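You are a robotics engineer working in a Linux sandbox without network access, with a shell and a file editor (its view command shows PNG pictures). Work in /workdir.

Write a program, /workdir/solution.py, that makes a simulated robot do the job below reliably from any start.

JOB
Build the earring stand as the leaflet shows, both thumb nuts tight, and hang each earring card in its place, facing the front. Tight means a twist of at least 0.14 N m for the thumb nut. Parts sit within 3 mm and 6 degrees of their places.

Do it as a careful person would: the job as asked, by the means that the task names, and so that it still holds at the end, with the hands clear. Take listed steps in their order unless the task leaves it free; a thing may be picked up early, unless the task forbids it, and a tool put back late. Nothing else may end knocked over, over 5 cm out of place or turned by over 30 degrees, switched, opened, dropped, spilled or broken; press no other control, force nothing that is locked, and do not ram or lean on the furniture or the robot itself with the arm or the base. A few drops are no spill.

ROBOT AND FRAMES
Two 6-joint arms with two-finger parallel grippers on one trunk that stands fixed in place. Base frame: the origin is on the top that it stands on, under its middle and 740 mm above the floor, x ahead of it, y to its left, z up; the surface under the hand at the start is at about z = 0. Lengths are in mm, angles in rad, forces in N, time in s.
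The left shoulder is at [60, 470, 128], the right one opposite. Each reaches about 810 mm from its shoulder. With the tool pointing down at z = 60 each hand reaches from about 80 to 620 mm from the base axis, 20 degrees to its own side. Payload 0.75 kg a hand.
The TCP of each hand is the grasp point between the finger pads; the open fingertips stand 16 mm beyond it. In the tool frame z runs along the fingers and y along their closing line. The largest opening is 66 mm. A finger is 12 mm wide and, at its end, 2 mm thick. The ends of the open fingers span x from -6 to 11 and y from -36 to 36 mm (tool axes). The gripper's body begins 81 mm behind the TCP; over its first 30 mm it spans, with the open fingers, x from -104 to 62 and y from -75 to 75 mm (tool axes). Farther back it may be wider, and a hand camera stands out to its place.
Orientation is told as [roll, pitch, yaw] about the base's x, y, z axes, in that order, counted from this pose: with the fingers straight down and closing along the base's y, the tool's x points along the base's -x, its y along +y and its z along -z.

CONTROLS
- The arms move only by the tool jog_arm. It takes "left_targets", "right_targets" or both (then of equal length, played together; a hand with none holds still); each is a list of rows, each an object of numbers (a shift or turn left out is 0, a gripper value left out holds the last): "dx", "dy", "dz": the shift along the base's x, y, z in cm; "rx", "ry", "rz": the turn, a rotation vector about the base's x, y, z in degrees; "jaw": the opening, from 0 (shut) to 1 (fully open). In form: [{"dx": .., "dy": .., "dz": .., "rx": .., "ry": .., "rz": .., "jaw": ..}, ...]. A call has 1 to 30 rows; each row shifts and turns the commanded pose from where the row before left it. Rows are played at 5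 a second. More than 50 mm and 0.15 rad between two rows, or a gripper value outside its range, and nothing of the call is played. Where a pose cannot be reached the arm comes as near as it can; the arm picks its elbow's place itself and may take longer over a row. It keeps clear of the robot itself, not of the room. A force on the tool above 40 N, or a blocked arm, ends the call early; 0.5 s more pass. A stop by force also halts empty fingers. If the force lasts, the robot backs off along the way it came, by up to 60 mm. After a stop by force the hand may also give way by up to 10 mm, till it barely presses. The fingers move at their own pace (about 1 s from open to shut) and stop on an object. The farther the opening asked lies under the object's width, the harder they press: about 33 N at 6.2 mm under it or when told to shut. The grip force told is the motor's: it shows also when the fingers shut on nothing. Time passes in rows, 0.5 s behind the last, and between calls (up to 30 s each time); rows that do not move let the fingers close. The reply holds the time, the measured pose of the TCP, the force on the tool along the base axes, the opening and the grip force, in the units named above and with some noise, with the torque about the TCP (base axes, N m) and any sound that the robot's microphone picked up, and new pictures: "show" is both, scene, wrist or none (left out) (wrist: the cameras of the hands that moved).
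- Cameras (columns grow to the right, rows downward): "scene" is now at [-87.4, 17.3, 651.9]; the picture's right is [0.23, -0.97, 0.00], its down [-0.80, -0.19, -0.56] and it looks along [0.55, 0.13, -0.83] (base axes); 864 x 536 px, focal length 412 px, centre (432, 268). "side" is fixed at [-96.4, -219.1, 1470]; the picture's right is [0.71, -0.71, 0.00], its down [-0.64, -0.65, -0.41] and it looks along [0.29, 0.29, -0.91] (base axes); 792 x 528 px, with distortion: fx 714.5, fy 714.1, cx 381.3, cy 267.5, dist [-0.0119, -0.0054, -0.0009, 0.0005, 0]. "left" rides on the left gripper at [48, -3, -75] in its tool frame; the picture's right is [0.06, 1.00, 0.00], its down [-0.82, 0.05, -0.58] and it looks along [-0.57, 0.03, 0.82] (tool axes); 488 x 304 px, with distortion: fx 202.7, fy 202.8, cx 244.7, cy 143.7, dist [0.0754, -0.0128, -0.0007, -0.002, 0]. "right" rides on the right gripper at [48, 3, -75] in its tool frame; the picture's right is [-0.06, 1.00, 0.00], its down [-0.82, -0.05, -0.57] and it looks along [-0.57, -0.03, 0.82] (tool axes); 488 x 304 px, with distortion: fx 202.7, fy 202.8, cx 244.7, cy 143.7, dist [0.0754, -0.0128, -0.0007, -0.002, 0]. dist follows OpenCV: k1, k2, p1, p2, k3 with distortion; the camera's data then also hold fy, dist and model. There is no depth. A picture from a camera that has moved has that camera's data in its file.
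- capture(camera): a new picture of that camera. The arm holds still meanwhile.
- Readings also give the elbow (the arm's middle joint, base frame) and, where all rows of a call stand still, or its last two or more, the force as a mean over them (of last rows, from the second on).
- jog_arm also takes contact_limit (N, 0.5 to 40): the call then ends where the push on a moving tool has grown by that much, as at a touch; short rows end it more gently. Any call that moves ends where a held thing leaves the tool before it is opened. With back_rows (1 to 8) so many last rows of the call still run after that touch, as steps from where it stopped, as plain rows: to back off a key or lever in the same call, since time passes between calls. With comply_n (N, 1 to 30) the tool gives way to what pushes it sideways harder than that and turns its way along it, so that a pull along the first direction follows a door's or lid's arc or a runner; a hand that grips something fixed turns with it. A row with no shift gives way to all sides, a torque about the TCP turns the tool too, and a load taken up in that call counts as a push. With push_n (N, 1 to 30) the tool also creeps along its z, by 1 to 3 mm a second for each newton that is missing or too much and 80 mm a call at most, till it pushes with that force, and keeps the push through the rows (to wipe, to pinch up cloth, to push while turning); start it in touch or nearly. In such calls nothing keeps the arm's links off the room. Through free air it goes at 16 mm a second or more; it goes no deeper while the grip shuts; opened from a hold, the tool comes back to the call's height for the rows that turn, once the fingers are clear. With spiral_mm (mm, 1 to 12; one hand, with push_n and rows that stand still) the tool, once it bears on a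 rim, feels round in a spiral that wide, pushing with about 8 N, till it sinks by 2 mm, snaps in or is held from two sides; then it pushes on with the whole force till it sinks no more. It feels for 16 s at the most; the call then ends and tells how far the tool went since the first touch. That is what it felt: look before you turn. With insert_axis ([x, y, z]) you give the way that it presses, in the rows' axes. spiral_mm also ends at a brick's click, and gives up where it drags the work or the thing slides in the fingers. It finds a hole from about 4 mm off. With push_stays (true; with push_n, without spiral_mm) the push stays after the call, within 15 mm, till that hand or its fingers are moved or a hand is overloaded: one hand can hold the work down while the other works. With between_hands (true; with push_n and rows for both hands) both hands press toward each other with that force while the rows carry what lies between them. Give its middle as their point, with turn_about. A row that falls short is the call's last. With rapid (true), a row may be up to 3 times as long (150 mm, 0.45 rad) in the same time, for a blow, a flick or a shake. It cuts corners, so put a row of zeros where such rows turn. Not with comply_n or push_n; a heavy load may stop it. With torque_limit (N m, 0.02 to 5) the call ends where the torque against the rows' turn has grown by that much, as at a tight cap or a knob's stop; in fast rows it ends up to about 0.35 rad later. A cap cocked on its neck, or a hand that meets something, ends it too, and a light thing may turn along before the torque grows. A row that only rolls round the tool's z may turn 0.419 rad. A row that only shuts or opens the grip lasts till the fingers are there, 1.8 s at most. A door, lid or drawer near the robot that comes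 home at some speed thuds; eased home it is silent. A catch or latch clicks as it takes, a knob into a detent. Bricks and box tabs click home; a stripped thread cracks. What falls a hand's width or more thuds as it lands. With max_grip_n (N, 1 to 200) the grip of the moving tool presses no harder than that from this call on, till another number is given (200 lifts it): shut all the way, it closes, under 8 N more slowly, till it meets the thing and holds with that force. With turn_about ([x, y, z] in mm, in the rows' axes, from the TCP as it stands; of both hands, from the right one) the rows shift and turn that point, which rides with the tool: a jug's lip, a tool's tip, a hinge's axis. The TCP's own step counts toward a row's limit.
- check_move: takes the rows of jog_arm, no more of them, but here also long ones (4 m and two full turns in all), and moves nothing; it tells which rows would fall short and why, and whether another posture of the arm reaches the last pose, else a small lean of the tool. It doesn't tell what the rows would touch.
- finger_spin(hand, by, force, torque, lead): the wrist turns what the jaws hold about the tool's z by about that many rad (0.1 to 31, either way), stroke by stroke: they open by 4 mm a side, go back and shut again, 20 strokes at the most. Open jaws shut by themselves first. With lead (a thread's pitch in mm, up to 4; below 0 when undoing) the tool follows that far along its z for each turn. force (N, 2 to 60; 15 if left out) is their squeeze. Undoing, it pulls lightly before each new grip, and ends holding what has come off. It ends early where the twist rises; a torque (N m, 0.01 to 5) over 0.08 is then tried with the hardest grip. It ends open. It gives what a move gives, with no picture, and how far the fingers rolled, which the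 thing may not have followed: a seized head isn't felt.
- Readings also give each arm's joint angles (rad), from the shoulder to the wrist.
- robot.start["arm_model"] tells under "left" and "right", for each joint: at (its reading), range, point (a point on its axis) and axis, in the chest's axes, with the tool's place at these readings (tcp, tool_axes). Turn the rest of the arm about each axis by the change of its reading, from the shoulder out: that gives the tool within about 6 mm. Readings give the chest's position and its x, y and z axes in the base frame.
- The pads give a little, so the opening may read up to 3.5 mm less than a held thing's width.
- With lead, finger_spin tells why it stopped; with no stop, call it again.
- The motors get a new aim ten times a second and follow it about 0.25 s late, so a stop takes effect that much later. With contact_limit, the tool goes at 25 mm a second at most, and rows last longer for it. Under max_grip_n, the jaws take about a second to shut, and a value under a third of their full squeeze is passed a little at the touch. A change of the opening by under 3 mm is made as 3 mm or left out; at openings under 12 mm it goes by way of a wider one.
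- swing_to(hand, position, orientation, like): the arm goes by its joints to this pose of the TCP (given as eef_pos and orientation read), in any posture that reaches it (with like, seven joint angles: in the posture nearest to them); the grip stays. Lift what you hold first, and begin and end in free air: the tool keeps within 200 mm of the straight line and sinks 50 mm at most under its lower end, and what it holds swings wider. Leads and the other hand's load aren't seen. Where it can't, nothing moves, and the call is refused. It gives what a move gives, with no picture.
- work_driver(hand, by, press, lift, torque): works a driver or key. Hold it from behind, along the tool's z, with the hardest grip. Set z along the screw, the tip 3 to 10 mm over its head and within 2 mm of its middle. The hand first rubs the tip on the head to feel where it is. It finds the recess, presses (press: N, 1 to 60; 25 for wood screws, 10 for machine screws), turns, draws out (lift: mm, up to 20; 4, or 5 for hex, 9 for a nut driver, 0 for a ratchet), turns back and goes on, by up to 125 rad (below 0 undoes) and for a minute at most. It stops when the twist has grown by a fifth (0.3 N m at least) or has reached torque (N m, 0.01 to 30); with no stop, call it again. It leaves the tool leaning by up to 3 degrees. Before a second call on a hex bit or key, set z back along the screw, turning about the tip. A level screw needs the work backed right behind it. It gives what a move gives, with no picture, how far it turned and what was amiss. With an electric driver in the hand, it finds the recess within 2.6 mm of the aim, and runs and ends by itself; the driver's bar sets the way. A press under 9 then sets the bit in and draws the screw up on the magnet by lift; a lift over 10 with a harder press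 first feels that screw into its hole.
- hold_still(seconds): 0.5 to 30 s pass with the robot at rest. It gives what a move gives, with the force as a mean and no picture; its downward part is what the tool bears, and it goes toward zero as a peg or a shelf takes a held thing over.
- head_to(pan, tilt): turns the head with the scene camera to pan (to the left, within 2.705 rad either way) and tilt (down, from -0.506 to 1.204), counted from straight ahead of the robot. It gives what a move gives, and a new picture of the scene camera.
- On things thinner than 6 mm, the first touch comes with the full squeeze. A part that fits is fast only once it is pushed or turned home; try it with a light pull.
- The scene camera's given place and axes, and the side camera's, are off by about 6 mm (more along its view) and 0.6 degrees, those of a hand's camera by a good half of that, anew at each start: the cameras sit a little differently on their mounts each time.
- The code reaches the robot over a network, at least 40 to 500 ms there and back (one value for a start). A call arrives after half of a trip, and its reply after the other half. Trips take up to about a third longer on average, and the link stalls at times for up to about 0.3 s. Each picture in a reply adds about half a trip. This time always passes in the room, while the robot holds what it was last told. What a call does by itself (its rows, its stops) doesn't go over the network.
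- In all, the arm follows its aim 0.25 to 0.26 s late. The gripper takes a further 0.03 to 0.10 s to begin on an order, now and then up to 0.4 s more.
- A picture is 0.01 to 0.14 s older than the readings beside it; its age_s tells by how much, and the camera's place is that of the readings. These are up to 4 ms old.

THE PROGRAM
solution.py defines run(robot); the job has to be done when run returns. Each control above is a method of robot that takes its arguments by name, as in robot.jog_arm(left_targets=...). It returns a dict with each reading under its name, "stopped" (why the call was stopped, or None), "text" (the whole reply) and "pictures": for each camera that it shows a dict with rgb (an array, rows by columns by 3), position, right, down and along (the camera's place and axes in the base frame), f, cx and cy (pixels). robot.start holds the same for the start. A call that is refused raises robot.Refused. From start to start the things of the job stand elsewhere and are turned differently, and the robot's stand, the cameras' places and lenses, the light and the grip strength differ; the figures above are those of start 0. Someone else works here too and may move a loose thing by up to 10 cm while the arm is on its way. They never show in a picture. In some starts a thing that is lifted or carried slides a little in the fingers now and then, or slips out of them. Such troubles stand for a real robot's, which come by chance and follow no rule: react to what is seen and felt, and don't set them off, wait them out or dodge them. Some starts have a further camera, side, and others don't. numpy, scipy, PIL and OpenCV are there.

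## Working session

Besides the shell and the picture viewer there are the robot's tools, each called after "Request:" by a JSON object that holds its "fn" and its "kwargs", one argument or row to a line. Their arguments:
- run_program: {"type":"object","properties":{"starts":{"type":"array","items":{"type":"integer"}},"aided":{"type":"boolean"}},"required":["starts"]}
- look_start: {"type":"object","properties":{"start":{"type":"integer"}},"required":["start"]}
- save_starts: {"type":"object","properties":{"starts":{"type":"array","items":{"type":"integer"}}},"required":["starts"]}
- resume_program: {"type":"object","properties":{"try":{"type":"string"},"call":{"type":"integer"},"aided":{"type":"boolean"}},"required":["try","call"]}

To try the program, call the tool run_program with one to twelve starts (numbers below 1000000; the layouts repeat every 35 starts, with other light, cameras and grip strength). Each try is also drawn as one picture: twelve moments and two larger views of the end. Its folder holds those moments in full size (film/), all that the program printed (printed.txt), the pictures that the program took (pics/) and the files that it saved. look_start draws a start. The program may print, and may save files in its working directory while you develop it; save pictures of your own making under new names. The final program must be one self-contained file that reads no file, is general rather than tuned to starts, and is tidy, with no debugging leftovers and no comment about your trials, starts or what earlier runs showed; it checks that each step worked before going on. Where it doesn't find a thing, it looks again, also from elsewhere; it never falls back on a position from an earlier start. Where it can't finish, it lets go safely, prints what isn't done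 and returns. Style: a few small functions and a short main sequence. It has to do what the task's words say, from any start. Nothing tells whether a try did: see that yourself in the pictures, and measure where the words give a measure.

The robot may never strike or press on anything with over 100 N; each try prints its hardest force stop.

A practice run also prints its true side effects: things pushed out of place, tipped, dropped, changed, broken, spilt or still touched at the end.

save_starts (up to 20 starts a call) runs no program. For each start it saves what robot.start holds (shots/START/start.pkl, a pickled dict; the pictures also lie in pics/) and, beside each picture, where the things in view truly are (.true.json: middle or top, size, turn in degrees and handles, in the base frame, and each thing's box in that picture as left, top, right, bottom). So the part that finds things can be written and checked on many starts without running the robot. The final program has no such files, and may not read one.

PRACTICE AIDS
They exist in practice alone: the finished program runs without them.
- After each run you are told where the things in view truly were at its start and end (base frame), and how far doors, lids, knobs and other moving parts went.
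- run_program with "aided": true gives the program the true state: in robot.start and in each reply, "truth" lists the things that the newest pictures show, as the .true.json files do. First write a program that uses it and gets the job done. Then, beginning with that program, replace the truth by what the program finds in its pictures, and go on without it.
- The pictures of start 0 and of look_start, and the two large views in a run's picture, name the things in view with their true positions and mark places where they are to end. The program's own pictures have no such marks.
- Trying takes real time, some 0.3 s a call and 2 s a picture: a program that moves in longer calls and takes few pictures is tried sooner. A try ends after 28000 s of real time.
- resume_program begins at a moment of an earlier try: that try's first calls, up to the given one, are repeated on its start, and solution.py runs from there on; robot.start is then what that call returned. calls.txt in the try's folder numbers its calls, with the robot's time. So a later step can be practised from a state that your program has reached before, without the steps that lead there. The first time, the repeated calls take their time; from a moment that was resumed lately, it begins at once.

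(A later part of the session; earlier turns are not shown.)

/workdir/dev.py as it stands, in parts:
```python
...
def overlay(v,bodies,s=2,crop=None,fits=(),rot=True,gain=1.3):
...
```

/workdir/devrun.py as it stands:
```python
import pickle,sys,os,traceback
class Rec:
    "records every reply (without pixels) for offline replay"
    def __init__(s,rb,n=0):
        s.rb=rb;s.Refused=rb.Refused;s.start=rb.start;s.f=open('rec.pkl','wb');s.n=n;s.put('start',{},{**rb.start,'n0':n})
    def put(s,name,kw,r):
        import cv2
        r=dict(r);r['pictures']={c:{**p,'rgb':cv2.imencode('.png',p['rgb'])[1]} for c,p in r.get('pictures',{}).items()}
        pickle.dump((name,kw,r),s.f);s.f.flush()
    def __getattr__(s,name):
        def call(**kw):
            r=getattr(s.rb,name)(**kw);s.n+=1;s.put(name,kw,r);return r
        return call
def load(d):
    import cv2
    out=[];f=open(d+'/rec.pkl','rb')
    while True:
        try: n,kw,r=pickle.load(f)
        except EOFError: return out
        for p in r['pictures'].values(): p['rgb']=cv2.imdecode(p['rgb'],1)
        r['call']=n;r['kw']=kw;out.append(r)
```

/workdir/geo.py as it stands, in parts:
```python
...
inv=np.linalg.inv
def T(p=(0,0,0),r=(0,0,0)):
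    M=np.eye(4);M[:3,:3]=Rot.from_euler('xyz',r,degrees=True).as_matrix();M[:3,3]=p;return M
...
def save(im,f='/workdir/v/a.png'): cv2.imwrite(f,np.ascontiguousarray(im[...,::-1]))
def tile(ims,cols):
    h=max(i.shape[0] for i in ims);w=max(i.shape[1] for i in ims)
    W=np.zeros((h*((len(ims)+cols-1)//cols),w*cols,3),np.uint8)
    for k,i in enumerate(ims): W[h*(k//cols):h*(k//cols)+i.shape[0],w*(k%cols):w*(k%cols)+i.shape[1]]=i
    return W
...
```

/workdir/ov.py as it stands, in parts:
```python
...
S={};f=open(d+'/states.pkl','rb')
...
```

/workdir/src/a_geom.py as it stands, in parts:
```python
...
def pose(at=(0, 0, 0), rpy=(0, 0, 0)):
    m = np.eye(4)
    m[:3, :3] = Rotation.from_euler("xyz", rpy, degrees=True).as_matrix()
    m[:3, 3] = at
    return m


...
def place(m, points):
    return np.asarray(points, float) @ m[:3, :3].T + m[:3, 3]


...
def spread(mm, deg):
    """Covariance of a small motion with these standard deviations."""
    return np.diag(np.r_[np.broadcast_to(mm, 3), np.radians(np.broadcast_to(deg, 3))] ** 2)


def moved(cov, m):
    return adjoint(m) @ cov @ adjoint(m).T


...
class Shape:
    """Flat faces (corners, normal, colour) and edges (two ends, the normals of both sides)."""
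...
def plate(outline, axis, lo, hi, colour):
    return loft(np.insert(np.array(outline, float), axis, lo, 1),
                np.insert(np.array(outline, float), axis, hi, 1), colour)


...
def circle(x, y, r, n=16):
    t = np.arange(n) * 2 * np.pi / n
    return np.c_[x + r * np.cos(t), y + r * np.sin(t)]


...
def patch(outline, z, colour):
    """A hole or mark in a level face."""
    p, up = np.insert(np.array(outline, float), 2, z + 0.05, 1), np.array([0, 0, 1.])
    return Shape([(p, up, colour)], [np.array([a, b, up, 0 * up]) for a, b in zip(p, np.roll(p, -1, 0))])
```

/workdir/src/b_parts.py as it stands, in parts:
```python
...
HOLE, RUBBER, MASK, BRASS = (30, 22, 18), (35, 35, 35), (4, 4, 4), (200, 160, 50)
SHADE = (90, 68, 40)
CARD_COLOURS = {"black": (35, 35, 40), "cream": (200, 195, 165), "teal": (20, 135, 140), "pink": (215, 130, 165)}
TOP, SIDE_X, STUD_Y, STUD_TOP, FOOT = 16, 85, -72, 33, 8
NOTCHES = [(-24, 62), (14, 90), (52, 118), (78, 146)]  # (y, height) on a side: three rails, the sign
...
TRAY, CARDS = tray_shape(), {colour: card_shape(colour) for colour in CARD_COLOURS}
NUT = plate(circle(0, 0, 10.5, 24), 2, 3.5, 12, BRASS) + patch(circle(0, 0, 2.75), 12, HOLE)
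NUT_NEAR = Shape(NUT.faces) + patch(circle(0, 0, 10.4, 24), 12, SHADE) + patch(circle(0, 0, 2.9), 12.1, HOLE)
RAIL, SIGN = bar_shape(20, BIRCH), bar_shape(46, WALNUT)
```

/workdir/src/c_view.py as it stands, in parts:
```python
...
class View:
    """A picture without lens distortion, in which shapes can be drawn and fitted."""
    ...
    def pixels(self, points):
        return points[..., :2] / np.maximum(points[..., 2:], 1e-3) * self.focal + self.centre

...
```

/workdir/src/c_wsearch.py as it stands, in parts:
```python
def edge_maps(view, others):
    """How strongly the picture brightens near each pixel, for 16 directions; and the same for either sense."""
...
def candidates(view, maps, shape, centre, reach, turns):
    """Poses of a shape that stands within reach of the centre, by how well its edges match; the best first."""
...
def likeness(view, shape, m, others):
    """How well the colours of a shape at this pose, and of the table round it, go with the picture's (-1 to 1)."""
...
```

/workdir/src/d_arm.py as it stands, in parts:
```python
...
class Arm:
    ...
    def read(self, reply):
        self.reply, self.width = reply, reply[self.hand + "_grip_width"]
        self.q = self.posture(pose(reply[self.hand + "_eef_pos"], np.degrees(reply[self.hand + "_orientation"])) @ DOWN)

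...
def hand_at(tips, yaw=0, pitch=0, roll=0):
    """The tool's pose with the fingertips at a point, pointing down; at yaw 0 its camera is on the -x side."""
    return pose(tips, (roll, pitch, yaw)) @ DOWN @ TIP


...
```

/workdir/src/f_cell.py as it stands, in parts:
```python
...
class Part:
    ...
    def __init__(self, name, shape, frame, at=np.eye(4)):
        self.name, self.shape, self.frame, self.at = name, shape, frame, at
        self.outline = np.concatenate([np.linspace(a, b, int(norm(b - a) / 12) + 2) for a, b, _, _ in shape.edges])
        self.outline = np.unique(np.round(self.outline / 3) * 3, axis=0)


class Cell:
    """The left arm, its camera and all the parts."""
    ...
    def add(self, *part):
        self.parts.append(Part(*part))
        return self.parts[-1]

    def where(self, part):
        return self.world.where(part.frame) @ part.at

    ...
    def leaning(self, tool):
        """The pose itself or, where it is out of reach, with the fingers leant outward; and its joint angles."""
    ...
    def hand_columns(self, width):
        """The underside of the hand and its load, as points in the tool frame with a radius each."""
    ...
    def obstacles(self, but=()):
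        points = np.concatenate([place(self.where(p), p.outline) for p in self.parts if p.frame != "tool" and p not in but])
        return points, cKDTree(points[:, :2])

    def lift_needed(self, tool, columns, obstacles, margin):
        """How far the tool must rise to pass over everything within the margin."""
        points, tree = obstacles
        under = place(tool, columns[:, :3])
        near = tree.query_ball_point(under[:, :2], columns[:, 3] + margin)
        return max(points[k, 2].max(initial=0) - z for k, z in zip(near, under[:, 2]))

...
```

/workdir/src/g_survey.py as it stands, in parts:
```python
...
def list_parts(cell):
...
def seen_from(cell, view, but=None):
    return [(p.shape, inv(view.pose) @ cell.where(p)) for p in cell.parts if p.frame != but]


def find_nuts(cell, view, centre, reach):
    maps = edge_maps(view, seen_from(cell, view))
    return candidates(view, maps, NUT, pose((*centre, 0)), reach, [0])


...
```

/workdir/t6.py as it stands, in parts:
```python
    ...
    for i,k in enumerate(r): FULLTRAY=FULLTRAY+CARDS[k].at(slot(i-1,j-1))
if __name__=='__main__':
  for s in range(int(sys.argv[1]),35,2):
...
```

```bash
cd /workdir && cat runs/019*/log.txt | grep -v "observe\|locate"
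```

```text
140 grip (34,) 33.9 0.0
   nut [-84.82 -71.83  25.45] stand [356.22 209.03   0.    -0.    -0.   -90.64] stud in tool [-4.05  0.06 16.77]
142 l t276 rows 5 [274. 305.  44.] err [-1.85  0.68 -2.21] [0.97 0.31 0.31] F [0.0, -0.7, -0.1] w 33.9 
143 l t276 rows 1 [274. 303.  46.] err [-1.15 -0.72 -0.51] [0.1  0.12 0.32] F [1.2, -0.5, -0.3] w 33.9 
144 l t278 rows 1 [276. 303.  47.] err [ 0.55 -1.02  0.39] [-0.35 -0.33  0.34] F [1.6, -0.8, -0.4] w 33.9 
   nut [-84.87 -71.97  25.45] stand [356.27 209.3    0.    -0.    -0.   -90.63] stud in tool [ 0.92 -1.32 15.81]
146 grip (0,) 20.7 33.0
147 roll t280.2 -4 j6 -107.0 lag 0.62 Tz 0.18 F [0.7, -0.4, -0.6] [275.5, 304.0, 46.8] 20.7  []
148 roll t281.4 -4 j6 -111.1 lag 0.44 Tz 0.15 F [0.6, -1.1, -0.3] [275.8, 304.4, 46.9] 20.7  []
149 roll t282.6 -4 j6 -115.3 lag 0.24 Tz 0.11 F [1.2, -1.4, 1.0] [275.8, 304.4, 46.9] 20.7  []
150 roll t284.0 -4 j6 -119.3 lag 0.29 Tz 0.16 F [1.9, -2.3, 0.7] [275.9, 304.5, 46.9] 20.3  []
151 roll t285.2 -4 j6 -123.4 lag 0.22 Tz 0.2 F [1.8, -0.9, -0.5] [275.8, 304.5, 47.0] 20.3  []
152 roll t286.4 -4 j6 -127.4 lag 0.17 Tz 0.26 F [0.7, -1.2, 0.4] [275.9, 304.7, 46.9] 20.3  []
153 roll t287.6 -4 j6 -131.5 lag 0.10 Tz 0.15 F [2.5, -0.8, -0.5] [276.3, 305.1, 46.9] 20.3  []
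154 roll t288.8 -4 j6 -135.6 lag -0.01 Tz 0.28 F [2.2, -0.6, 0.2] [275.9, 305.6, 47.1] 20.3  []
155 roll t290.0 -4 j6 -139.4 lag 0.17 Tz 0.31 F [1.5, -1.1, 0.0] [276.0, 305.7, 47.1] 20.3  []
156 roll t291.2 -4 j6 -143.4 lag 0.19 Tz 0.4 F [1.7, 0.0, -0.1] [276.1, 305.8, 47.1] 20.3  []
157 roll t292.4 -4 j6 -147.6 lag 0.03 Tz 0.35 F [1.4, 0.8, -0.1] [276.2, 305.9, 47.1] 20.7  []
158 roll t293.6 -4 j6 -151.9 lag -0.29 Tz 0.28 F [2.8, -1.0, 0.9] [275.7, 306.1, 47.1] 20.7  []
159 roll t294.9 -4 j6 -156.1 lag -0.55 Tz 0.1 F [-0.5, 0.1, 0.0] [275.5, 305.8, 47.2] 20.3  []
160 roll t296.1 -4 j6 -160.1 lag -0.46 Tz 0.14 F [1.7, -0.8, -0.5] [275.6, 305.7, 47.2] 20.3  []
161 roll t297.2 -4 j6 -164.3 lag -0.72 Tz 0.17 F [0.9, -0.1, -0.1] [274.8, 305.4, 46.9] 19.9  []
162 roll t298.4 -4 j6 -168.0 lag -0.38 Tz 0.26 F [0.7, 0.5, 0.5] [274.9, 305.5, 47.0] 19.9  []
163 grip (34,) 33.9 0.2
   nut [-84.84 -71.9   25.2 ] stand [350.87 210.91   0.    -0.    -0.   -91.34] stud in tool [-4.28  0.11 16.32]
165 l t303 rows 11 [270. 307.  47.] err [-0.26  0.07  1.07] [-0.19 -0.09 -0.42] F [1.5, -0.9, -1.8] w 33.9 
   nut [-84.89 -71.98  25.41] stand [349.68 211.1    0.    -0.    -0.   -91.69] stud in tool [ 1.26 -0.35 16.14]
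167 grip (0,) 20.7 33.1
168 roll t305.8 -4 j6 -108.1 lag 0.88 Tz 0.15 F [2.7, -1.0, 0.0] [270.2, 307.6, 47.1] 20.3  []
169 roll t307.0 -4 j6 -112.1 lag 0.94 Tz 0.25 F [2.1, -0.4, 0.6] [270.5, 308.0, 47.2] 20.3  []
170 roll t308.2 -4 j6 -116.0 lag 1.02 Tz 0.32 F [1.8, 0.7, -0.6] [270.6, 308.1, 47.2] 20.3  []
171 roll t309.4 -4 j6 -120.4 lag 0.66 Tz 0.28 F [2.1, -0.6, -0.5] [270.5, 307.9, 47.2] 20.7  []
172 roll t310.6 -4 j6 -125.1 lag -0.05 Tz -0.02 F [2.8, -2.1, 0.1] [269.7, 307.2, 47.0] 20.7  []
173 roll t311.9 -4 j6 -128.3 lag 0.70 Tz 0.13 F [3.0, -1.1, -0.5] [270.2, 307.3, 46.9] 20.3  []
174 roll t313.1 -4 j6 -132.7 lag 0.34 Tz 0.2 F [3.2, -1.6, 0.3] [269.6, 306.5, 46.9] 19.9  []
175 roll t314.3 -4 j6 -137.0 lag -0.03 Tz 0.22 F [1.0, -1.5, 0.0] [269.3, 307.0, 46.9] 19.9  []
176 roll t315.5 -4 j6 -140.5 lag 0.55 Tz 0.16 F [1.6, -0.4, -0.2] [269.9, 307.2, 46.9] 19.9  []
177 roll t316.7 -4 j6 -145.9 lag -0.91 Tz -0.08 F [0.9, -1.3, -0.2] [269.0, 306.6, 47.0] 19.1  []
178 roll t317.9 -4 j6 -149.6 lag -0.63 Tz 0.02 F [2.0, -1.7, 0.7] [269.1, 306.7, 47.0] 18.3  []
179 roll t319.1 -4 j6 -153.7 lag -0.66 Tz 0.05 F [0.8, -0.9, 0.6] [268.6, 306.2, 47.0] 17.9  []
180 roll t320.4 -4 j6 -157.2 lag -0.18 Tz 0.36 F [2.1, -1.1, 0.0] [269.4, 306.7, 47.5] 10.5  []
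181 roll t321.6 -4 j6 -160.2 lag 0.78 Tz 0.68 F [3.0, -0.1, 0.2] [270.2, 308.4, 47.5] 10.1  []
182 roll t322.8 -4 j6 -164.9 lag 0.11 Tz 0.56 F [0.7, -0.2, -0.1] [269.9, 309.2, 47.9] 9.8  []
183 roll t324.0 -4 j6 -168.7 lag 0.30 Tz 0.53 F [1.6, 0.4, -0.3] [269.9, 309.4, 47.8] 9.8  []
184 grip (34,) 33.5 0.0
   nut [-84.89 -71.98  25.41] stand [349.68 211.1    0.    -0.    -0.   -91.69] stud in tool [ 2.82 -5.76 16.65]
186 l t329 rows 11 [276. 311.  47.] err [5.14 3.08 0.34] [ 0.46 -0.62 -0.28] F [0.0, 5.2, 1.2] w 34.3 
187 l t330 rows 1 [271. 308.  47.] err [0.24 0.28 0.54] [-0.37 -0.03  0.47] F [4.9, 0.6, 0.4] w 33.5 
   nut [-84.89 -71.98  25.41] stand [349.68 211.1    0.    -0.    -0.   -91.69] stud in tool [ 0.09  0.01 15.89]
189 grip (0,) 0.0 26.1
190 roll t333.1 -4 j6 -108.2 lag 0.68 Tz 0.02 F [0.6, -1.0, -1.0] [263.5, 303.0, 46.3] 0.0  []
191 roll t334.3 -4 j6 -112.4 lag 0.48 Tz 0.01 F [0.7, -0.2, -0.8] [263.3, 303.4, 46.4] 0.0  []
192 roll t335.5 -4 j6 -116.3 lag 0.60 Tz 0.03 F [-1.0, -1.4, 0.0] [263.2, 303.5, 46.4] 0.0  []
193 roll t336.7 -4 j6 -120.6 lag 0.23 Tz -0.02 F [-0.4, -0.6, -0.6] [262.9, 303.8, 46.5] 0.0  []
194 roll t337.9 -4 j6 -124.4 lag 0.48 Tz -0.01 F [-1.5, -1.5, -0.3] [262.8, 304.0, 46.5] 0.0  []
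195 roll t339.1 -4 j6 -128.4 lag 0.49 Tz 0.06 F [-1.0, -0.5, -0.5] [262.8, 304.3, 46.6] 0.0  []
196 roll t340.3 -4 j6 -132.6 lag 0.30 Tz 0.06 F [-2.4, 0.4, 0.5] [262.5, 304.7, 46.6] 0.0  []
197 roll t341.5 -4 j6 -136.4 lag 0.51 Tz 0.04 F [-3.7, 1.6, 0.7] [262.3, 304.9, 46.6] 0.0  []
198 roll t342.8 -4 j6 -140.2 lag 0.63 Tz 0.07 F [-1.6, 0.8, 0.3] [262.1, 305.1, 46.6] 0.0  []
199 roll t343.9 -4 j6 -144.2 lag 0.67 Tz 0.05 F [-1.5, -0.2, 0.0] [261.7, 305.3, 46.7] 0.0  []
200 roll t345.2 -4 j6 -148.6 lag 0.25 Tz 0.04 F [-1.6, 0.4, -0.7] [261.5, 305.6, 46.8] 0.0  []
201 roll t346.4 -4 j6 -152.3 lag 0.54 Tz 0.05 F [-1.8, 0.3, -0.5] [261.3, 305.8, 47.0] 0.0  []
202 roll t347.6 -4 j6 -156.4 lag 0.49 Tz 0.04 F [-2.7, 3.1, 0.6] [261.4, 305.9, 47.3] 0.0  []
203 roll t348.8 -4 j6 -160.0 lag 0.86 Tz 0.14 F [-4.0, 3.9, 3.4] [261.4, 306.1, 47.3] 0.0  []
204 roll t350.0 -4 j6 -164.1 lag 0.73 Tz 0.26 F [-4.1, 2.8, 4.9] [261.3, 306.2, 47.3] 0.0  []
205 roll t351.5 -4 j6 -167.6 lag 1.32 Tz 0.62 F [-6.4, 3.0, 6.3] [262.4, 306.8, 47.5] 0.0  []
206 grip (34,) 33.5 0.2
   nut [-84.89 -71.98  25.41] stand [349.68 211.1    0.    -0.    -0.   -91.69] stud in tool [ 6.2  -9.3  16.34]
```

```bash
cd /workdir
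cat t7.py; cat t4.py | head -30; python -c "
import json;t=json.load(open('shots/0/pics/000_scene.true.json'));print(type(t));print(str(t)[:700])"; ls shots/0 shots/0/pics
```

```text
from t6 import *
ims=[]
for s in range(35):
    st=pickle.load(open('shots/%d/start.pkl'%s,'rb'));T=json.load(open('shots/%d/pics/000_scene.true.json'%s))['things'];by=lambda n:[t for t in T if t['name']==n]
    v=View(st['pictures']['scene']);cards=by('earring card');iv=inv(v.pose)
    f=Fit(v,BASE,iv@P(T[0]),moved(spread(5,.6),inv(P(T[0]))@v.pose));v.pose=P(T[0])@inv(f.pose);iv=inv(v.pose)
    oth=[(BASE,iv@P(T[0])),(FULLRACK,iv@P(min(by('stepped side'),key=lambda t:t['centre'][1]))),(FULLTRAY,iv@pose([*np.mean([t['centre'][:2] for t in cards],0),0],(0,0,cards[0]['yaw']))@pose((0,-3,0)))]
    maps=edge_maps(v,oth);R=[]
    for m in candidates(v,maps,NUT,pose((270,60,0)),180,[0]):
        f=Fit(v,NUT,iv@m,spread((3,3,.5),.1),oth);R.append((f.share,likeness(v,NUT,f.pose,oth),v.pose@f.pose,f.count))
    row=[]
    for a,b,m,n in R[:4]:
        u=v.pixels(place(iv@m,(0,0,8))).astype(int);im=cv2.resize(cv2.getRectSubPix(v.rgb,(26,26),tuple(map(float,u))),None,fx=4,fy=4,interpolation=cv2.INTER_CUBIC)
        cv2.putText(im,'%d %d/%d/%d'%(s,a*100,b*100,n),(1,12),0,.42,(255,0,0),1);cv2.putText(im,'%d %d'%tuple(m[:2,3]),(1,100),0,.42,(0,0,255),1);row.append(im)
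    ims.append(np.pad(tile(row,4),((0,4),(0,10),(0,0))))
save(tile(ims,4))
from dev import *
import json
P=lambda t:pose(t['centre'][:2]+[0],(0,0,t['yaw']))
for s in range(35):
    class R: start=pickle.load(open('shots/%d/start.pkl'%s,'rb'))
    c=Cell(R);T=json.load(open('shots/%d/pics/000_scene.true.json'%s))['things'];S=P(T[0]);W=c.world
    def j(m):
        l,q=c.leaning(m);lean=np.degrees(norm(difference(l,m)[3:]));return '%4d%s'%(np.degrees(q[5]),'(L%d)'%round(lean) if lean>1 else '')
    print(s,T[0]['centre'][:2],T[0]['yaw'],'sides',*[j(S@hand_at((x,-38,54+25),90)) for x in (-85,85)],'sign',*[j(S@hand_at((x,78,205),0 if x<0 else 180)) for x in (-50,50)],'top',*[j(S@hand_at((x,52,170),0)) for x in (-52,52)],'r',[int(norm(place(S,(x,-72,0))[:2]-(60,470))) for x in (-85,85)])
<class 'dict'>
{'time_s': 0.0, 'things': [{'name': 'earring stand base', 'centre': [346.0, 212.0, 18.0], 'size': [208.0, 180.0, 35.0], 'yaw': -90.0, 'tilt': 0, 'foot_top_z': [0.0, 35.0], 'box': [320, 211, 451, 309]}, {'name': 'stepped side', 'centre': [361.0, 518.0, 84.0], 'size': [22.0, 170.0, 156.0], 'yaw': -87.0, 'tilt': 0, 'foot_top_z': [6.0, 162.0], 'box': [221, 142, 253, 254]}, {'name': 'stepped side', 'centre': [363.0, 478.0, 84.0], 'size': [22.0, 170.0, 156.0], 'yaw': -87.0, 'tilt': 0, 'foot_top_z': [6.0, 162.0], 'box': [241, 137, 282, 257]}, {'name': 'card rail', 'centre': [360.0, 364.0, 32.0], 'size': [196.0, 3.0, 20.0], 'yaw': 3.0, 'tilt': 0, 'foot_top_z': [22.0, 42.0], 'box': [295, 190, 333, 27
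shots/0:
pics
start.pkl

shots/0/pics:
000_left.json
000_left.png
000_left.true.json
000_right.json
000_right.png
000_right.true.json
000_scene.json
000_scene.png
000_scene.true.json
000_side.json
000_side.png
000_side.true.json
```

```bash
cd /workdir && cat t6.py | head -20; cat > lay.py <<'E'
from dev import *
import json
P=lambda t:pose(t['centre'][:2]+[0],(0,0,t['yaw']))
def leaflet(w=410,h=310,lean=33): return box(-w/2,w/2,0,1.5,0,h,(235,235,235)).at(pose(rpy=(-lean,0,0)))
if __name__=='__main__':
  OUT={};ims=[]
  for s in range(35):
    class R: start=pickle.load(open('shots/%d/start.pkl'%s,'rb'))
    c=Cell(R);list_parts(c);T=json.load(open('shots/%d/pics/000_scene.true.json'%s))['things'];by=lambda n:[t for t in T if t['name']==n];cards=by('earring card')
    F={'stand':P(T[0]),'rack':P(min(by('stepped side'),key=lambda t:t['centre'][1])),'tray':pose([*np.mean([t['centre'][:2] for t in cards],0),0],(0,0,cards[0]['yaw']))@pose((0,-3,0))}
    for k,m in F.items(): c.world.put(k,m,1,1)
    v=View(R.start['pictures']['scene']);f=Fit(v,BASE,inv(v.pose)@F['stand'],moved(spread(5,.6),inv(F['stand'])@v.pose));v.pose=F['stand']@inv(f.pose)
    nuts=find_nuts(c,v,(270,60),180)[:2];oth=seen_from(c,v);maps=edge_maps(v,oth);best=None
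    for m in candidates(v,maps,leaflet(),pose((500,200,0),(0,0,-90)),130,[-20,0,20])[:4]:
        f=Fit(v,leaflet(),inv(v.pose)@m,spread((10,10,3),(3,.3,3)),oth);sc=f.share+likeness(v,leaflet(),f.pose,oth)
        if best is None or sc>best[0]: best=sc,f.share,v.pose@f.pose
    OUT[s]={**F,'nuts':nuts,'leaflet':best[2],'cam':v.pose}
    print(s,'%.2f %.2f'%best[:2],best[2][:3,3].round(),Rotation.from_matrix(best[2][:3,:3]).as_euler('xyz',degrees=True).round(),'base',T[0]['centre'][:2])
    ims.append(cv2.resize(overlay(v,[(leaflet(),inv(v.pose)@best[2])],s=1,gain=1),None,fx=.37,fy=.37,interpolation=cv2.INTER_AREA));uv=v.pixels(place(inv(v.pose)@best[2],leaflet().faces[2][0]))*.37;cv2.polylines(ims[-1],[uv.astype(np.int32)],True,(255,0,0),1)
  pickle.dump(OUT,open('layouts.pkl','wb'));save(tile(ims,6))
E
time python lay.py
```

```text
from devcell import *
import json
FULLRACK=RACK+SIGN.at(pose((36,-8,22),(0,0,90)))
for x in (62,88,114): FULLRACK+=RAIL.at(pose((x,-8,22),(0,0,90)))
for x in (-40,0): FULLRACK+=SIDE.at(pose((x,-2,16)))
FULLTRAY=TRAY
for j,r in enumerate(TRAY_ORDER):
    for i,k in enumerate(r): FULLTRAY=FULLTRAY+CARDS[k].at(slot(i-1,j-1))
if __name__=='__main__':
  for s in range(int(sys.argv[1]),35,2):
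    st=pickle.load(open('shots/%d/start.pkl'%s,'rb'));T=json.load(open('shots/%d/pics/000_scene.true.json'%s))['things'];by=lambda n:[t for t in T if t['name']==n]
    v=View(st['pictures']['scene']);t0=time.time();maps=edge_maps(v,[]);out=''
    cards=by('earring card')
    for name,sh,c,reach,true in (('base',BASE,(320,200),190,P(T[0])),('rack',FULLRACK,(350,470),150,P(min(by('stepped side'),key=lambda t:t['centre'][1]))),('tray',FULLTRAY,(400,0),150,pose([*np.mean([t['centre'][:2] for t in cards],0),0],(0,0,cards[0]['yaw']))@pose((0,-3,0)))):
        if name=='tray' and st['right_eef_pos'][1]>-100: continue
        R=[]
        for m in candidates(v,maps,sh,pose((*c,0)),reach,np.arange(0,360,20))[:5]:
            f=Fit(v,sh,inv(v.pose)@m,moved(spread(5,.6),inv(m)@v.pose)+spread((3,3,.1),(.1,.1,2)));e=d6(inv(true)@v.pose@f.pose)
            R.append((f.share,likeness(v,sh,f.pose,[]),norm(e[:2])<30 and abs(e[5])<4))
        out+=' %s '%name+' '.join('%s%2d/%2d'%('*' if ok else '',100*a,100*b) for a,b,ok in R[:3])+' |'
0 0.82 0.76 [515. 210.   5.] [  3.   0. -90.] base [346.0, 212.0]
1 0.91 0.80 [547. 208.  -4.] [ -5.  -0. -90.] base [415.0, 194.0]
2 0.80 0.78 [551. 219.  -8.] [ -1.   0. -89.] base [225.0, 195.0]
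3 0.84 0.69 [525. 247.  -0.] [ -6.  -0. -88.] base [398.0, 206.0]
4 0.76 0.67 [539. 205.  -0.] [ -6.  -0. -89.] base [404.0, 213.0]
5 0.70 0.60 [541. 245.  -3.] [ -5.  -0. -90.] base [319.0, 207.0]
6 0.73 0.66 [513. 299.  -4.] [ -2.   1. -88.] base [371.0, 186.0]
7 0.85 0.71 [548. 215.  -5.] [ -3.   0. -90.] base [387.0, 196.0]
8 0.89 0.77 [545. 207.  -4.] [ -4.   0. -90.] base [341.0, 206.0]
9 0.84 0.77 [550. 219.  -9.] [ -2.   0. -89.] base [375.0, 185.0]
10 0.85 0.75 [493. 176.   5.] [  4.   0. -89.] base [353.0, 189.0]
11 0.81 0.78 [503. 312.  -2.] [  3.  -0. -91.] base [339.0, 188.0]
12 0.85 0.79 [495. 329.   8.] [  3.  -1. -92.] base [381.0, 253.0]
13 0.89 0.76 [532. 222.  -1.] [ -7.   0. -91.] base [190.0, 166.0]
14 0.94 0.82 [543. 207.  -0.] [ -5.   0. -89.] base [269.0, 210.0]
15 0.78 0.78 [500. 219. -11.] [ -1.   0. -89.] base [292.0, 204.0]
16 0.78 0.66 [540. 163.  -4.] [ -3.  -0. -90.] base [389.0, 194.0]
17 0.80 0.78 [491. 331. -12.] [  2.   0. -89.] base [354.0, 229.0]
18 0.84 0.71 [528. 236.  -2.] [ -0.  -0. -91.] base [423.0, 195.0]
19 0.71 0.65 [541. 219.   1.] [ -6.   0. -89.] base [367.0, 173.0]
20 0.78 0.66 [537. 220.  -5.] [ -3.  -0. -88.] base [345.0, 184.0]
21 0.89 0.80 [493. 177.   9.] [  2.  -0. -93.] base [279.0, 196.0]
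22 0.90 0.78 [544. 179.  -7.] [ -3.   0. -89.] base [375.0, 192.0]
23 0.88 0.77 [497. 205.  -6.] [ -2.   0. -90.] base [343.0, 199.0]
24 0.78 0.75 [480. 258.  -1.] [  2.  -0. -90.] base [363.0, 248.0]
25 1.01 0.82 [539. 257.   4.] [ -7.   0. -90.] base [384.0, 249.0]
26 0.80 0.72 [495. 199.   8.] [  2.  -0. -91.] base [381.0, 183.0]
27 0.91 0.79 [543. 207.   0.] [ -6.  -0. -90.] base [215.0, 179.0]
28 0.84 0.75 [496. 192.   4.] [  3.  -0. -90.] base [277.0, 191.0]
29 0.79 0.75 [432. 300.   1.] [  4.  -0. -86.] base [222.0, 176.0]
30 0.94 0.84 [508. 191.   8.] [  3.   0. -89.] base [416.0, 218.0]
31 0.82 0.76 [509. 180.   6.] [  3.   0. -90.] base [389.0, 212.0]
32 0.86 0.72 [543. 216.  -1.] [ -6.  -0. -90.] base [363.0, 191.0]
33 0.92 0.75 [544. 207.  -2.] [ -5.   0. -90.] base [371.0, 191.0]
34 0.82 0.73 [543. 206.   0.] [ -5.   0. -89.] base [197.0, 148.0]
real	0m35.368s
user	0m46.943s
sys	0m2.139s
```

View /workdir/v/a.png

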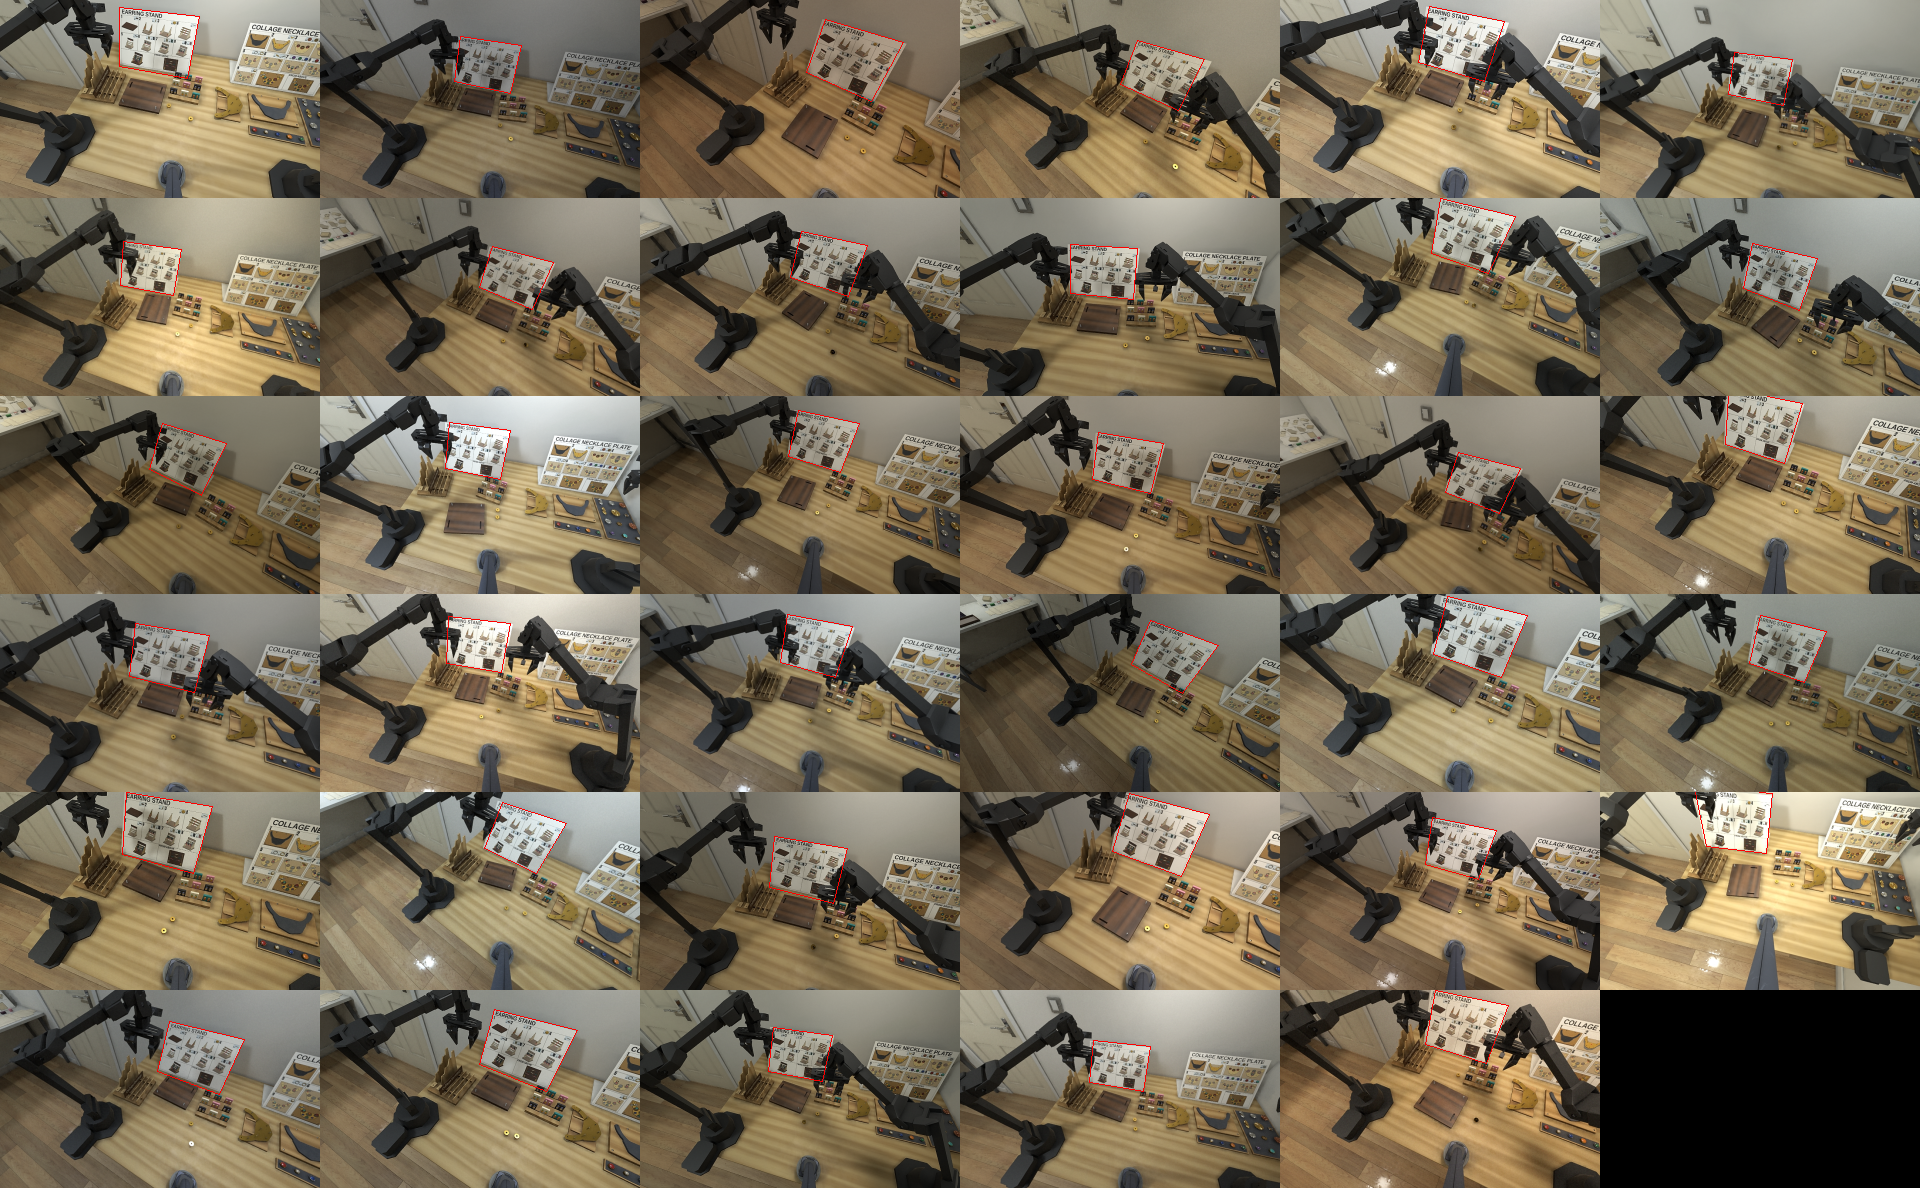

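```bash
cd /workdir && cat > t9.py <<'E'
from lay import *
LY=pickle.load(open('layouts.pkl','rb'));ims=[]
for s in range(35):
    st=pickle.load(open('shots/%d/start.pkl'%s,'rb'));v=View(st['pictures']['scene']);m=inv(LY[s]['cam'])@LY[s]['leaflet']@pose(rpy=(-33,0,0))
    X,Z=np.meshgrid(np.arange(-15,205,.7),np.arange(190,80,-.7));uv=v.pixels(place(m,np.stack([X,0*X,Z],-1))).astype(np.float32)
    im=cv2.remap(v.rgb,uv[...,0],uv[...,1],cv2.INTER_CUBIC).astype(float);im=np.clip(im/np.percentile(im.reshape(-1,3),90,0)*240,0,255).astype(np.uint8);cv2.putText(im,str(s),(2,20),0,.7,(255,0,0),2);ims.append(im)
save(tile(ims,6))
E
python t9.py
```

```text
(no output)
```

View /workdir/v/a.png

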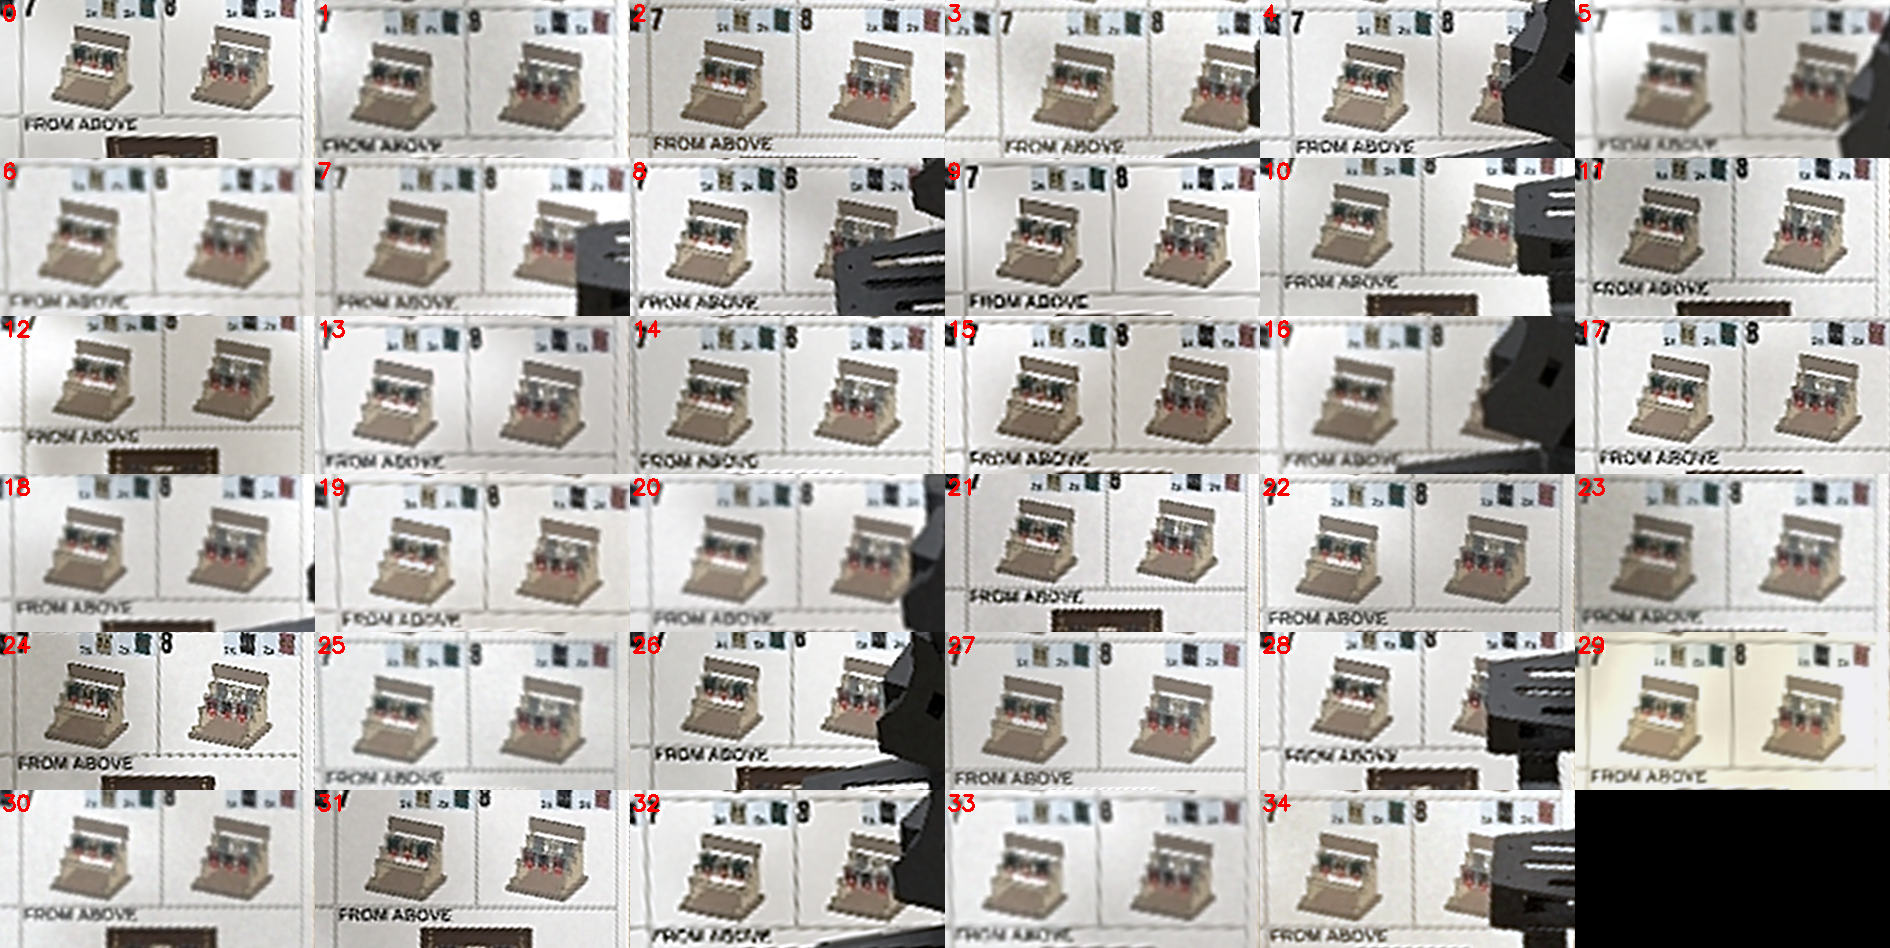

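```bash
cd /workdir && python - <<'E'
s=open('src/b_parts.py').read()
s=s.replace('''NUT = plate(circle(0, 0, 10.5, 24), 2, 3.5, 12, BRASS) + patch(circle(0, 0, 2.75), 12, HOLE)
NUT_NEAR = Shape(NUT.faces) + patch(circle(0, 0, 10.4, 24), 12, SHADE) + patch(circle(0, 0, 2.9), 12.1, HOLE)
''','''NUT_FAR = plate(circle(0, 0, 10.5, 24), 2, 3.5, 12, BRASS) + patch(circle(0, 0, 2.75), 12, HOLE)
NUT = Shape(NUT_FAR.faces) + patch(circle(0, 0, 10.25, 24), 13.2, SHADE) + patch(circle(0, 0, 2.9), 13.3, HOLE)
LEAFLET = box(-205, 205, 0, 1.5, 0, 310, PAPER).at(pose(rpy=(-33, 0, 0)))
''').replace("SHADE = (90, 68, 40)","SHADE, PAPER = (90, 68, 40), (235, 235, 235)")
open('src/b_parts.py','w').write(s)
s=open('src/g_survey.py').read().replace("candidates(view, maps, NUT,","candidates(view, maps, NUT_FAR,")
open('src/g_survey.py','w').write(s)
s=open('ov.py').read().replace("NUT_NEAR","NUT");open('ov.py','w').write(s)
s=open('src/f_cell.py').read()
s=s.replace('''        self.outline = np.concatenate([np.linspace(a, b, int(norm(b - a) / 12) + 2) for a, b, _, _ in shape.edges])
        self.outline = np.unique(np.round(self.outline / 3) * 3, axis=0)
''','''        lines = [edge[:2] for edge in shape.edges]
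        for corners, _, _ in shape.faces:
            if len(corners) == 4:
                lines += list(np.linspace(corners[:2], corners[:1:-1], int(norm(corners[2] - corners[1]) / 25) + 1))
        points = np.concatenate([np.linspace(a, b, int(norm(b - a) / 12) + 2) for a, b in lines])
        self.outline = points[np.unique(np.round(points / 4), axis=0, return_index=True)[1]]
''')
open('src/f_cell.py','w').write(s)
E
cat > simlay.py <<'E'
from dev import *
LY=pickle.load(open('/workdir/layouts.pkl','rb'))
def mk(s,stage=0):
    class R: start=pickle.load(open('/workdir/shots/%d/start.pkl'%s,'rb'))
    c=Cell(R);list_parts(c);l=LY[s]
    for k in ('stand','rack','tray'): c.world.put(k,l[k],1,1)
    c.add('leaflet',LEAFLET,'table',l['leaflet'])
    for m in l['nuts']: c.add('nut',NUT,'table',m)
    by=lambda n:[p for p in c.parts if p.name==n]
    if stage>=1:
        for p,x in zip(by('side'),(-85,85)): p.frame,p.at='stand',pose((x,0,TOP))
    if stage>=2:
        for p,x in zip(by('nut'),(-85,85)): p.frame,p.at='stand',pose((x,STUD_Y,24))
    if stage>=3:
        for p,(y,z) in zip(by('rail')+by('sign'),NOTCHES): p.frame,p.at='stand',pose((0,y,TOP+z-14))
    return c,by
def room(c,m,w,but=()):
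    cols,ob=c.hand_columns(w),c.obstacles(but)
    return max([k for k in range(-6,41,2) if c.lift_needed(m,cols,ob,k)<=0],default=-9)
E
cat > t10.py <<'E'
from simlay import *
for s in range(35):
    c,by=mk(s,1);S=c.world.where('stand');out='%2d '%s
    for n in by('nut'):
        R=[]
        for yaw in range(0,360,15):
            m,q=c.leaning(n.at@hand_at((0,0,5),yaw));R.append((room(c,m,40,[n]),yaw,np.degrees(np.arccos(-m[2,2]))))
        out+='nut %s room %2d lean %d | '%(n.at[:2,3].round(),max(R)[0],max(R)[2])
    for x in (-85,85):
        m,q=c.leaning(S@hand_at((x,-68,29),-90));a=np.degrees(q[5])
        out+=' j6 %4d rng %2d lean %d room %d'%(a,min(a+42,172)-max(a-42,-172),np.degrees(np.arccos(-m[2,2])),min(room(c,S@hand_at((x,-68,29),-90+d),32,by('side')+by('base')+by('nut')) for d in (-42,0,42)))
    print(out)
E
python t10.py
```

```text
/workdir/t10.py:7: RuntimeWarning: invalid value encountered in arccos
  m,q=c.leaning(n.at@hand_at((0,0,5),yaw));R.append((room(c,m,40,[n]),yaw,np.degrees(np.arccos(-m[2,2]))))
Traceback (most recent call last):
  File "/workdir/t10.py", line 8, in <module>
    out+='nut %s room %2d lean %d | '%(n.at[:2,3].round(),max(R)[0],max(R)[2])
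         ~~~~~~~~~~~~~~~~~~~~~~~~~~~~^~~~~~~~~~~~~~~~~~~~~~~~~~~~~~~~~~~~~~~~~
ValueError: cannot convert float NaN to integer
```

```bash
cd /workdir && sed -i 's/np.arccos(-m\[2,2\])/np.arccos(min(1,-m[2,2]))/g' t10.py && python t10.py
```

```text
 0 nut [311.  71.] room  8 lean 0 | nut [264. -42.] room 40 lean 0 |  j6 -141 rng 72 lean 0 room 34 j6 -121 rng 84 lean 0 room 40
 1 nut [227. -42.] room 40 lean 0 | nut [285.  22.] room 30 lean 0 |  j6 -142 rng 71 lean 0 room 28 j6 -125 rng 84 lean 0 room 24
 2 nut [276.  38.] room 26 lean 0 | nut [260. -41.] room 40 lean 0 |  j6  131 rng 82 lean 0 room 40 j6  162 rng 51 lean 0 room 40
 3 nut [208. -46.] room 40 lean 0 | nut [239. 112.] room 40 lean 0 |  j6 -148 rng 65 lean 0 room 40 j6 -129 rng 84 lean 0 room 36
 4 nut [212.  73.] room 40 lean 0 | nut [304.  73.] room 26 lean 0 |  j6 -150 rng 63 lean 0 room 34 j6 -130 rng 83 lean 0 room 40
 5 nut [236.  16.] room 40 lean 0 | nut [285. -62.] room 40 lean 0 |  j6  -30 rng 84 lean 0 room 40 j6  -48 rng 84 lean 0 room 40
 6 nut [305. -48.] room 32 lean 0 | nut [233.  13.] room 40 lean 0 |  j6  -28 rng 84 lean 0 room 40 j6  -44 rng 84 lean 0 room 26
 7 nut [238.  90.] room 40 lean 0 | nut [281. -20.] room 40 lean 0 |  j6 -139 rng 74 lean 0 room 40 j6 -122 rng 84 lean 0 room 32
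 8 nut [169.  -4.] room 40 lean 0 | nut [256.  46.] room 40 lean 0 |  j6  -40 rng 84 lean 0 room 40 j6  -56 rng 84 lean 0 room 40
 9 nut [284. -71.] room 40 lean 0 | nut [231.  30.] room 40 lean 0 |  j6 -139 rng 74 lean 0 room 40 j6 -122 rng 84 lean 0 room 40
10 nut [238. -18.] room 32 lean 0 | nut [238.  28.] room 16 lean 0 |  j6  129 rng 84 lean 0 room 40 j6  150 rng 63 lean 0 room 40
11 nut [305.  47.] room 24 lean 0 | nut [274. -32.] room 40 lean 0 |  j6  109 rng 84 lean 0 room 40 j6  120 rng 83 lean 0 room 40
12 nut [228. 138.] room 40 lean 0 | nut [288.  -9.] room 34 lean 0 |  j6 -139 rng 74 lean 0 room 40 j6 -121 rng 84 lean 0 room 38
13 nut [277.  -0.] room 30 lean 0 | nut [230.  -6.] room 20 lean 0 |  j6   70 rng 84 lean 0 room 40 j6   59 rng 84 lean 0 room 40
14 nut [183.  44.] room 20 lean 0 | nut [254.   0.] room 40 lean 0 |  j6  125 rng 84 lean 0 room 40 j6  150 rng 63 lean 0 room 40
15 nut [110.  61.] room 40 lean 0 | nut [188.  31.] room 40 lean 0 |  j6 -138 rng 75 lean 0 room 30 j6 -118 rng 84 lean 0 room 40
16 nut [243.  -2.] room 32 lean 0 | nut [292.  -7.] room 32 lean 0 |  j6  -19 rng 84 lean 0 room 36 j6  -36 rng 84 lean 0 room 40
17 nut [224.  42.] room 40 lean 0 | nut [206. -27.] room 40 lean 0 |  j6 -146 rng 67 lean 0 room 40 j6 -125 rng 84 lean 0 room 36
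18 nut [223.  71.] room 40 lean 0 | nut [339.  63.] room 12 lean 0 |  j6 -146 rng 67 lean 0 room 40 j6 -128 rng 84 lean 0 room 40
19 nut [237.  -4.] room 40 lean 0 | nut [179.  80.] room 36 lean 0 |  j6  119 rng 84 lean 0 room 36 j6  135 rng 78 lean 0 room 40
20 nut [279.  -1.] room 40 lean 0 | nut [184.  74.] room 40 lean 0 |  j6 -131 rng 82 lean 0 room 40 j6 -116 rng 84 lean 0 room 40
21 nut [212.  23.] room 18 lean 0 | nut [271.  39.] room 28 lean 0 |  j6  131 rng 82 lean 0 room 40 j6  159 rng 54 lean 0 room 40
22 nut [266. -42.] room 40 lean 0 | nut [241. 125.] room 24 lean 0 |  j6 -150 rng 63 lean 0 room 28 j6 -130 rng 83 lean 0 room 40
23 nut [177.   8.] room 40 lean 0 | nut [136.  85.] room 40 lean 0 |  j6  112 rng 84 lean 0 room 40 j6  126 rng 84 lean 0 room 40
24 nut [138.  95.] room 40 lean 0 | nut [197.  79.] room 40 lean 0 |  j6 -158 rng 55 lean 0 room 40 j6 -133 rng 80 lean 0 room 40
25 nut [209.  93.] room 40 lean 0 | nut [239.  -1.] room 40 lean 0 |  j6 -129 rng 84 lean 0 room 40 j6 -114 rng 84 lean 0 room 40
26 nut [207.  49.] room 40 lean 0 | nut [294. -46.] room 18 lean 0 |  j6 -139 rng 74 lean 0 room 40 j6 -122 rng 84 lean 0 room 38
27 nut [240. -17.] room 40 lean 0 | nut [189.  54.] room 26 lean 0 |  j6  -14 rng 84 lean 0 room 40 j6  -36 rng 84 lean 0 room 32
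28 nut [216.  39.] room -2 lean 0 | nut [298. -49.] room 22 lean 0 |  j6   50 rng 84 lean 0 room 24 j6   32 rng 84 lean 0 room 40
29 nut [250. -99.] room 40 lean 3 | nut [250.  -8.] room 40 lean 0 |  j6  139 rng 74 lean 0 room 40 j6  171 rng 42 lean 0 room 40
30 nut [257.  65.] room 40 lean 0 | nut [167.  24.] room 40 lean 0 |  j6 -153 rng 60 lean 0 room 36 j6 -133 rng 80 lean 0 room 34
31 nut [193.  70.] room 30 lean 0 | nut [202.  25.] room 30 lean 0 |  j6 -147 rng 66 lean 0 room 34 j6 -127 rng 84 lean 0 room 40
32 nut [213.  69.] room 40 lean 0 | nut [279.   8.] room 40 lean 0 |  j6 -152 rng 61 lean 0 room 40 j6 -130 rng 83 lean 0 room 40
33 nut [240.  15.] room 40 lean 0 | nut [297.  25.] room 34 lean 0 |  j6 -153 rng 60 lean 0 room 40 j6 -131 rng 82 lean 0 room 40
34 nut [176. -34.] room 32 lean 0 | nut [390. 130.] room 26 lean 0 |  j6   57 rng 84 lean 0 room 40 j6   41 rng 84 lean 0 room 40
```

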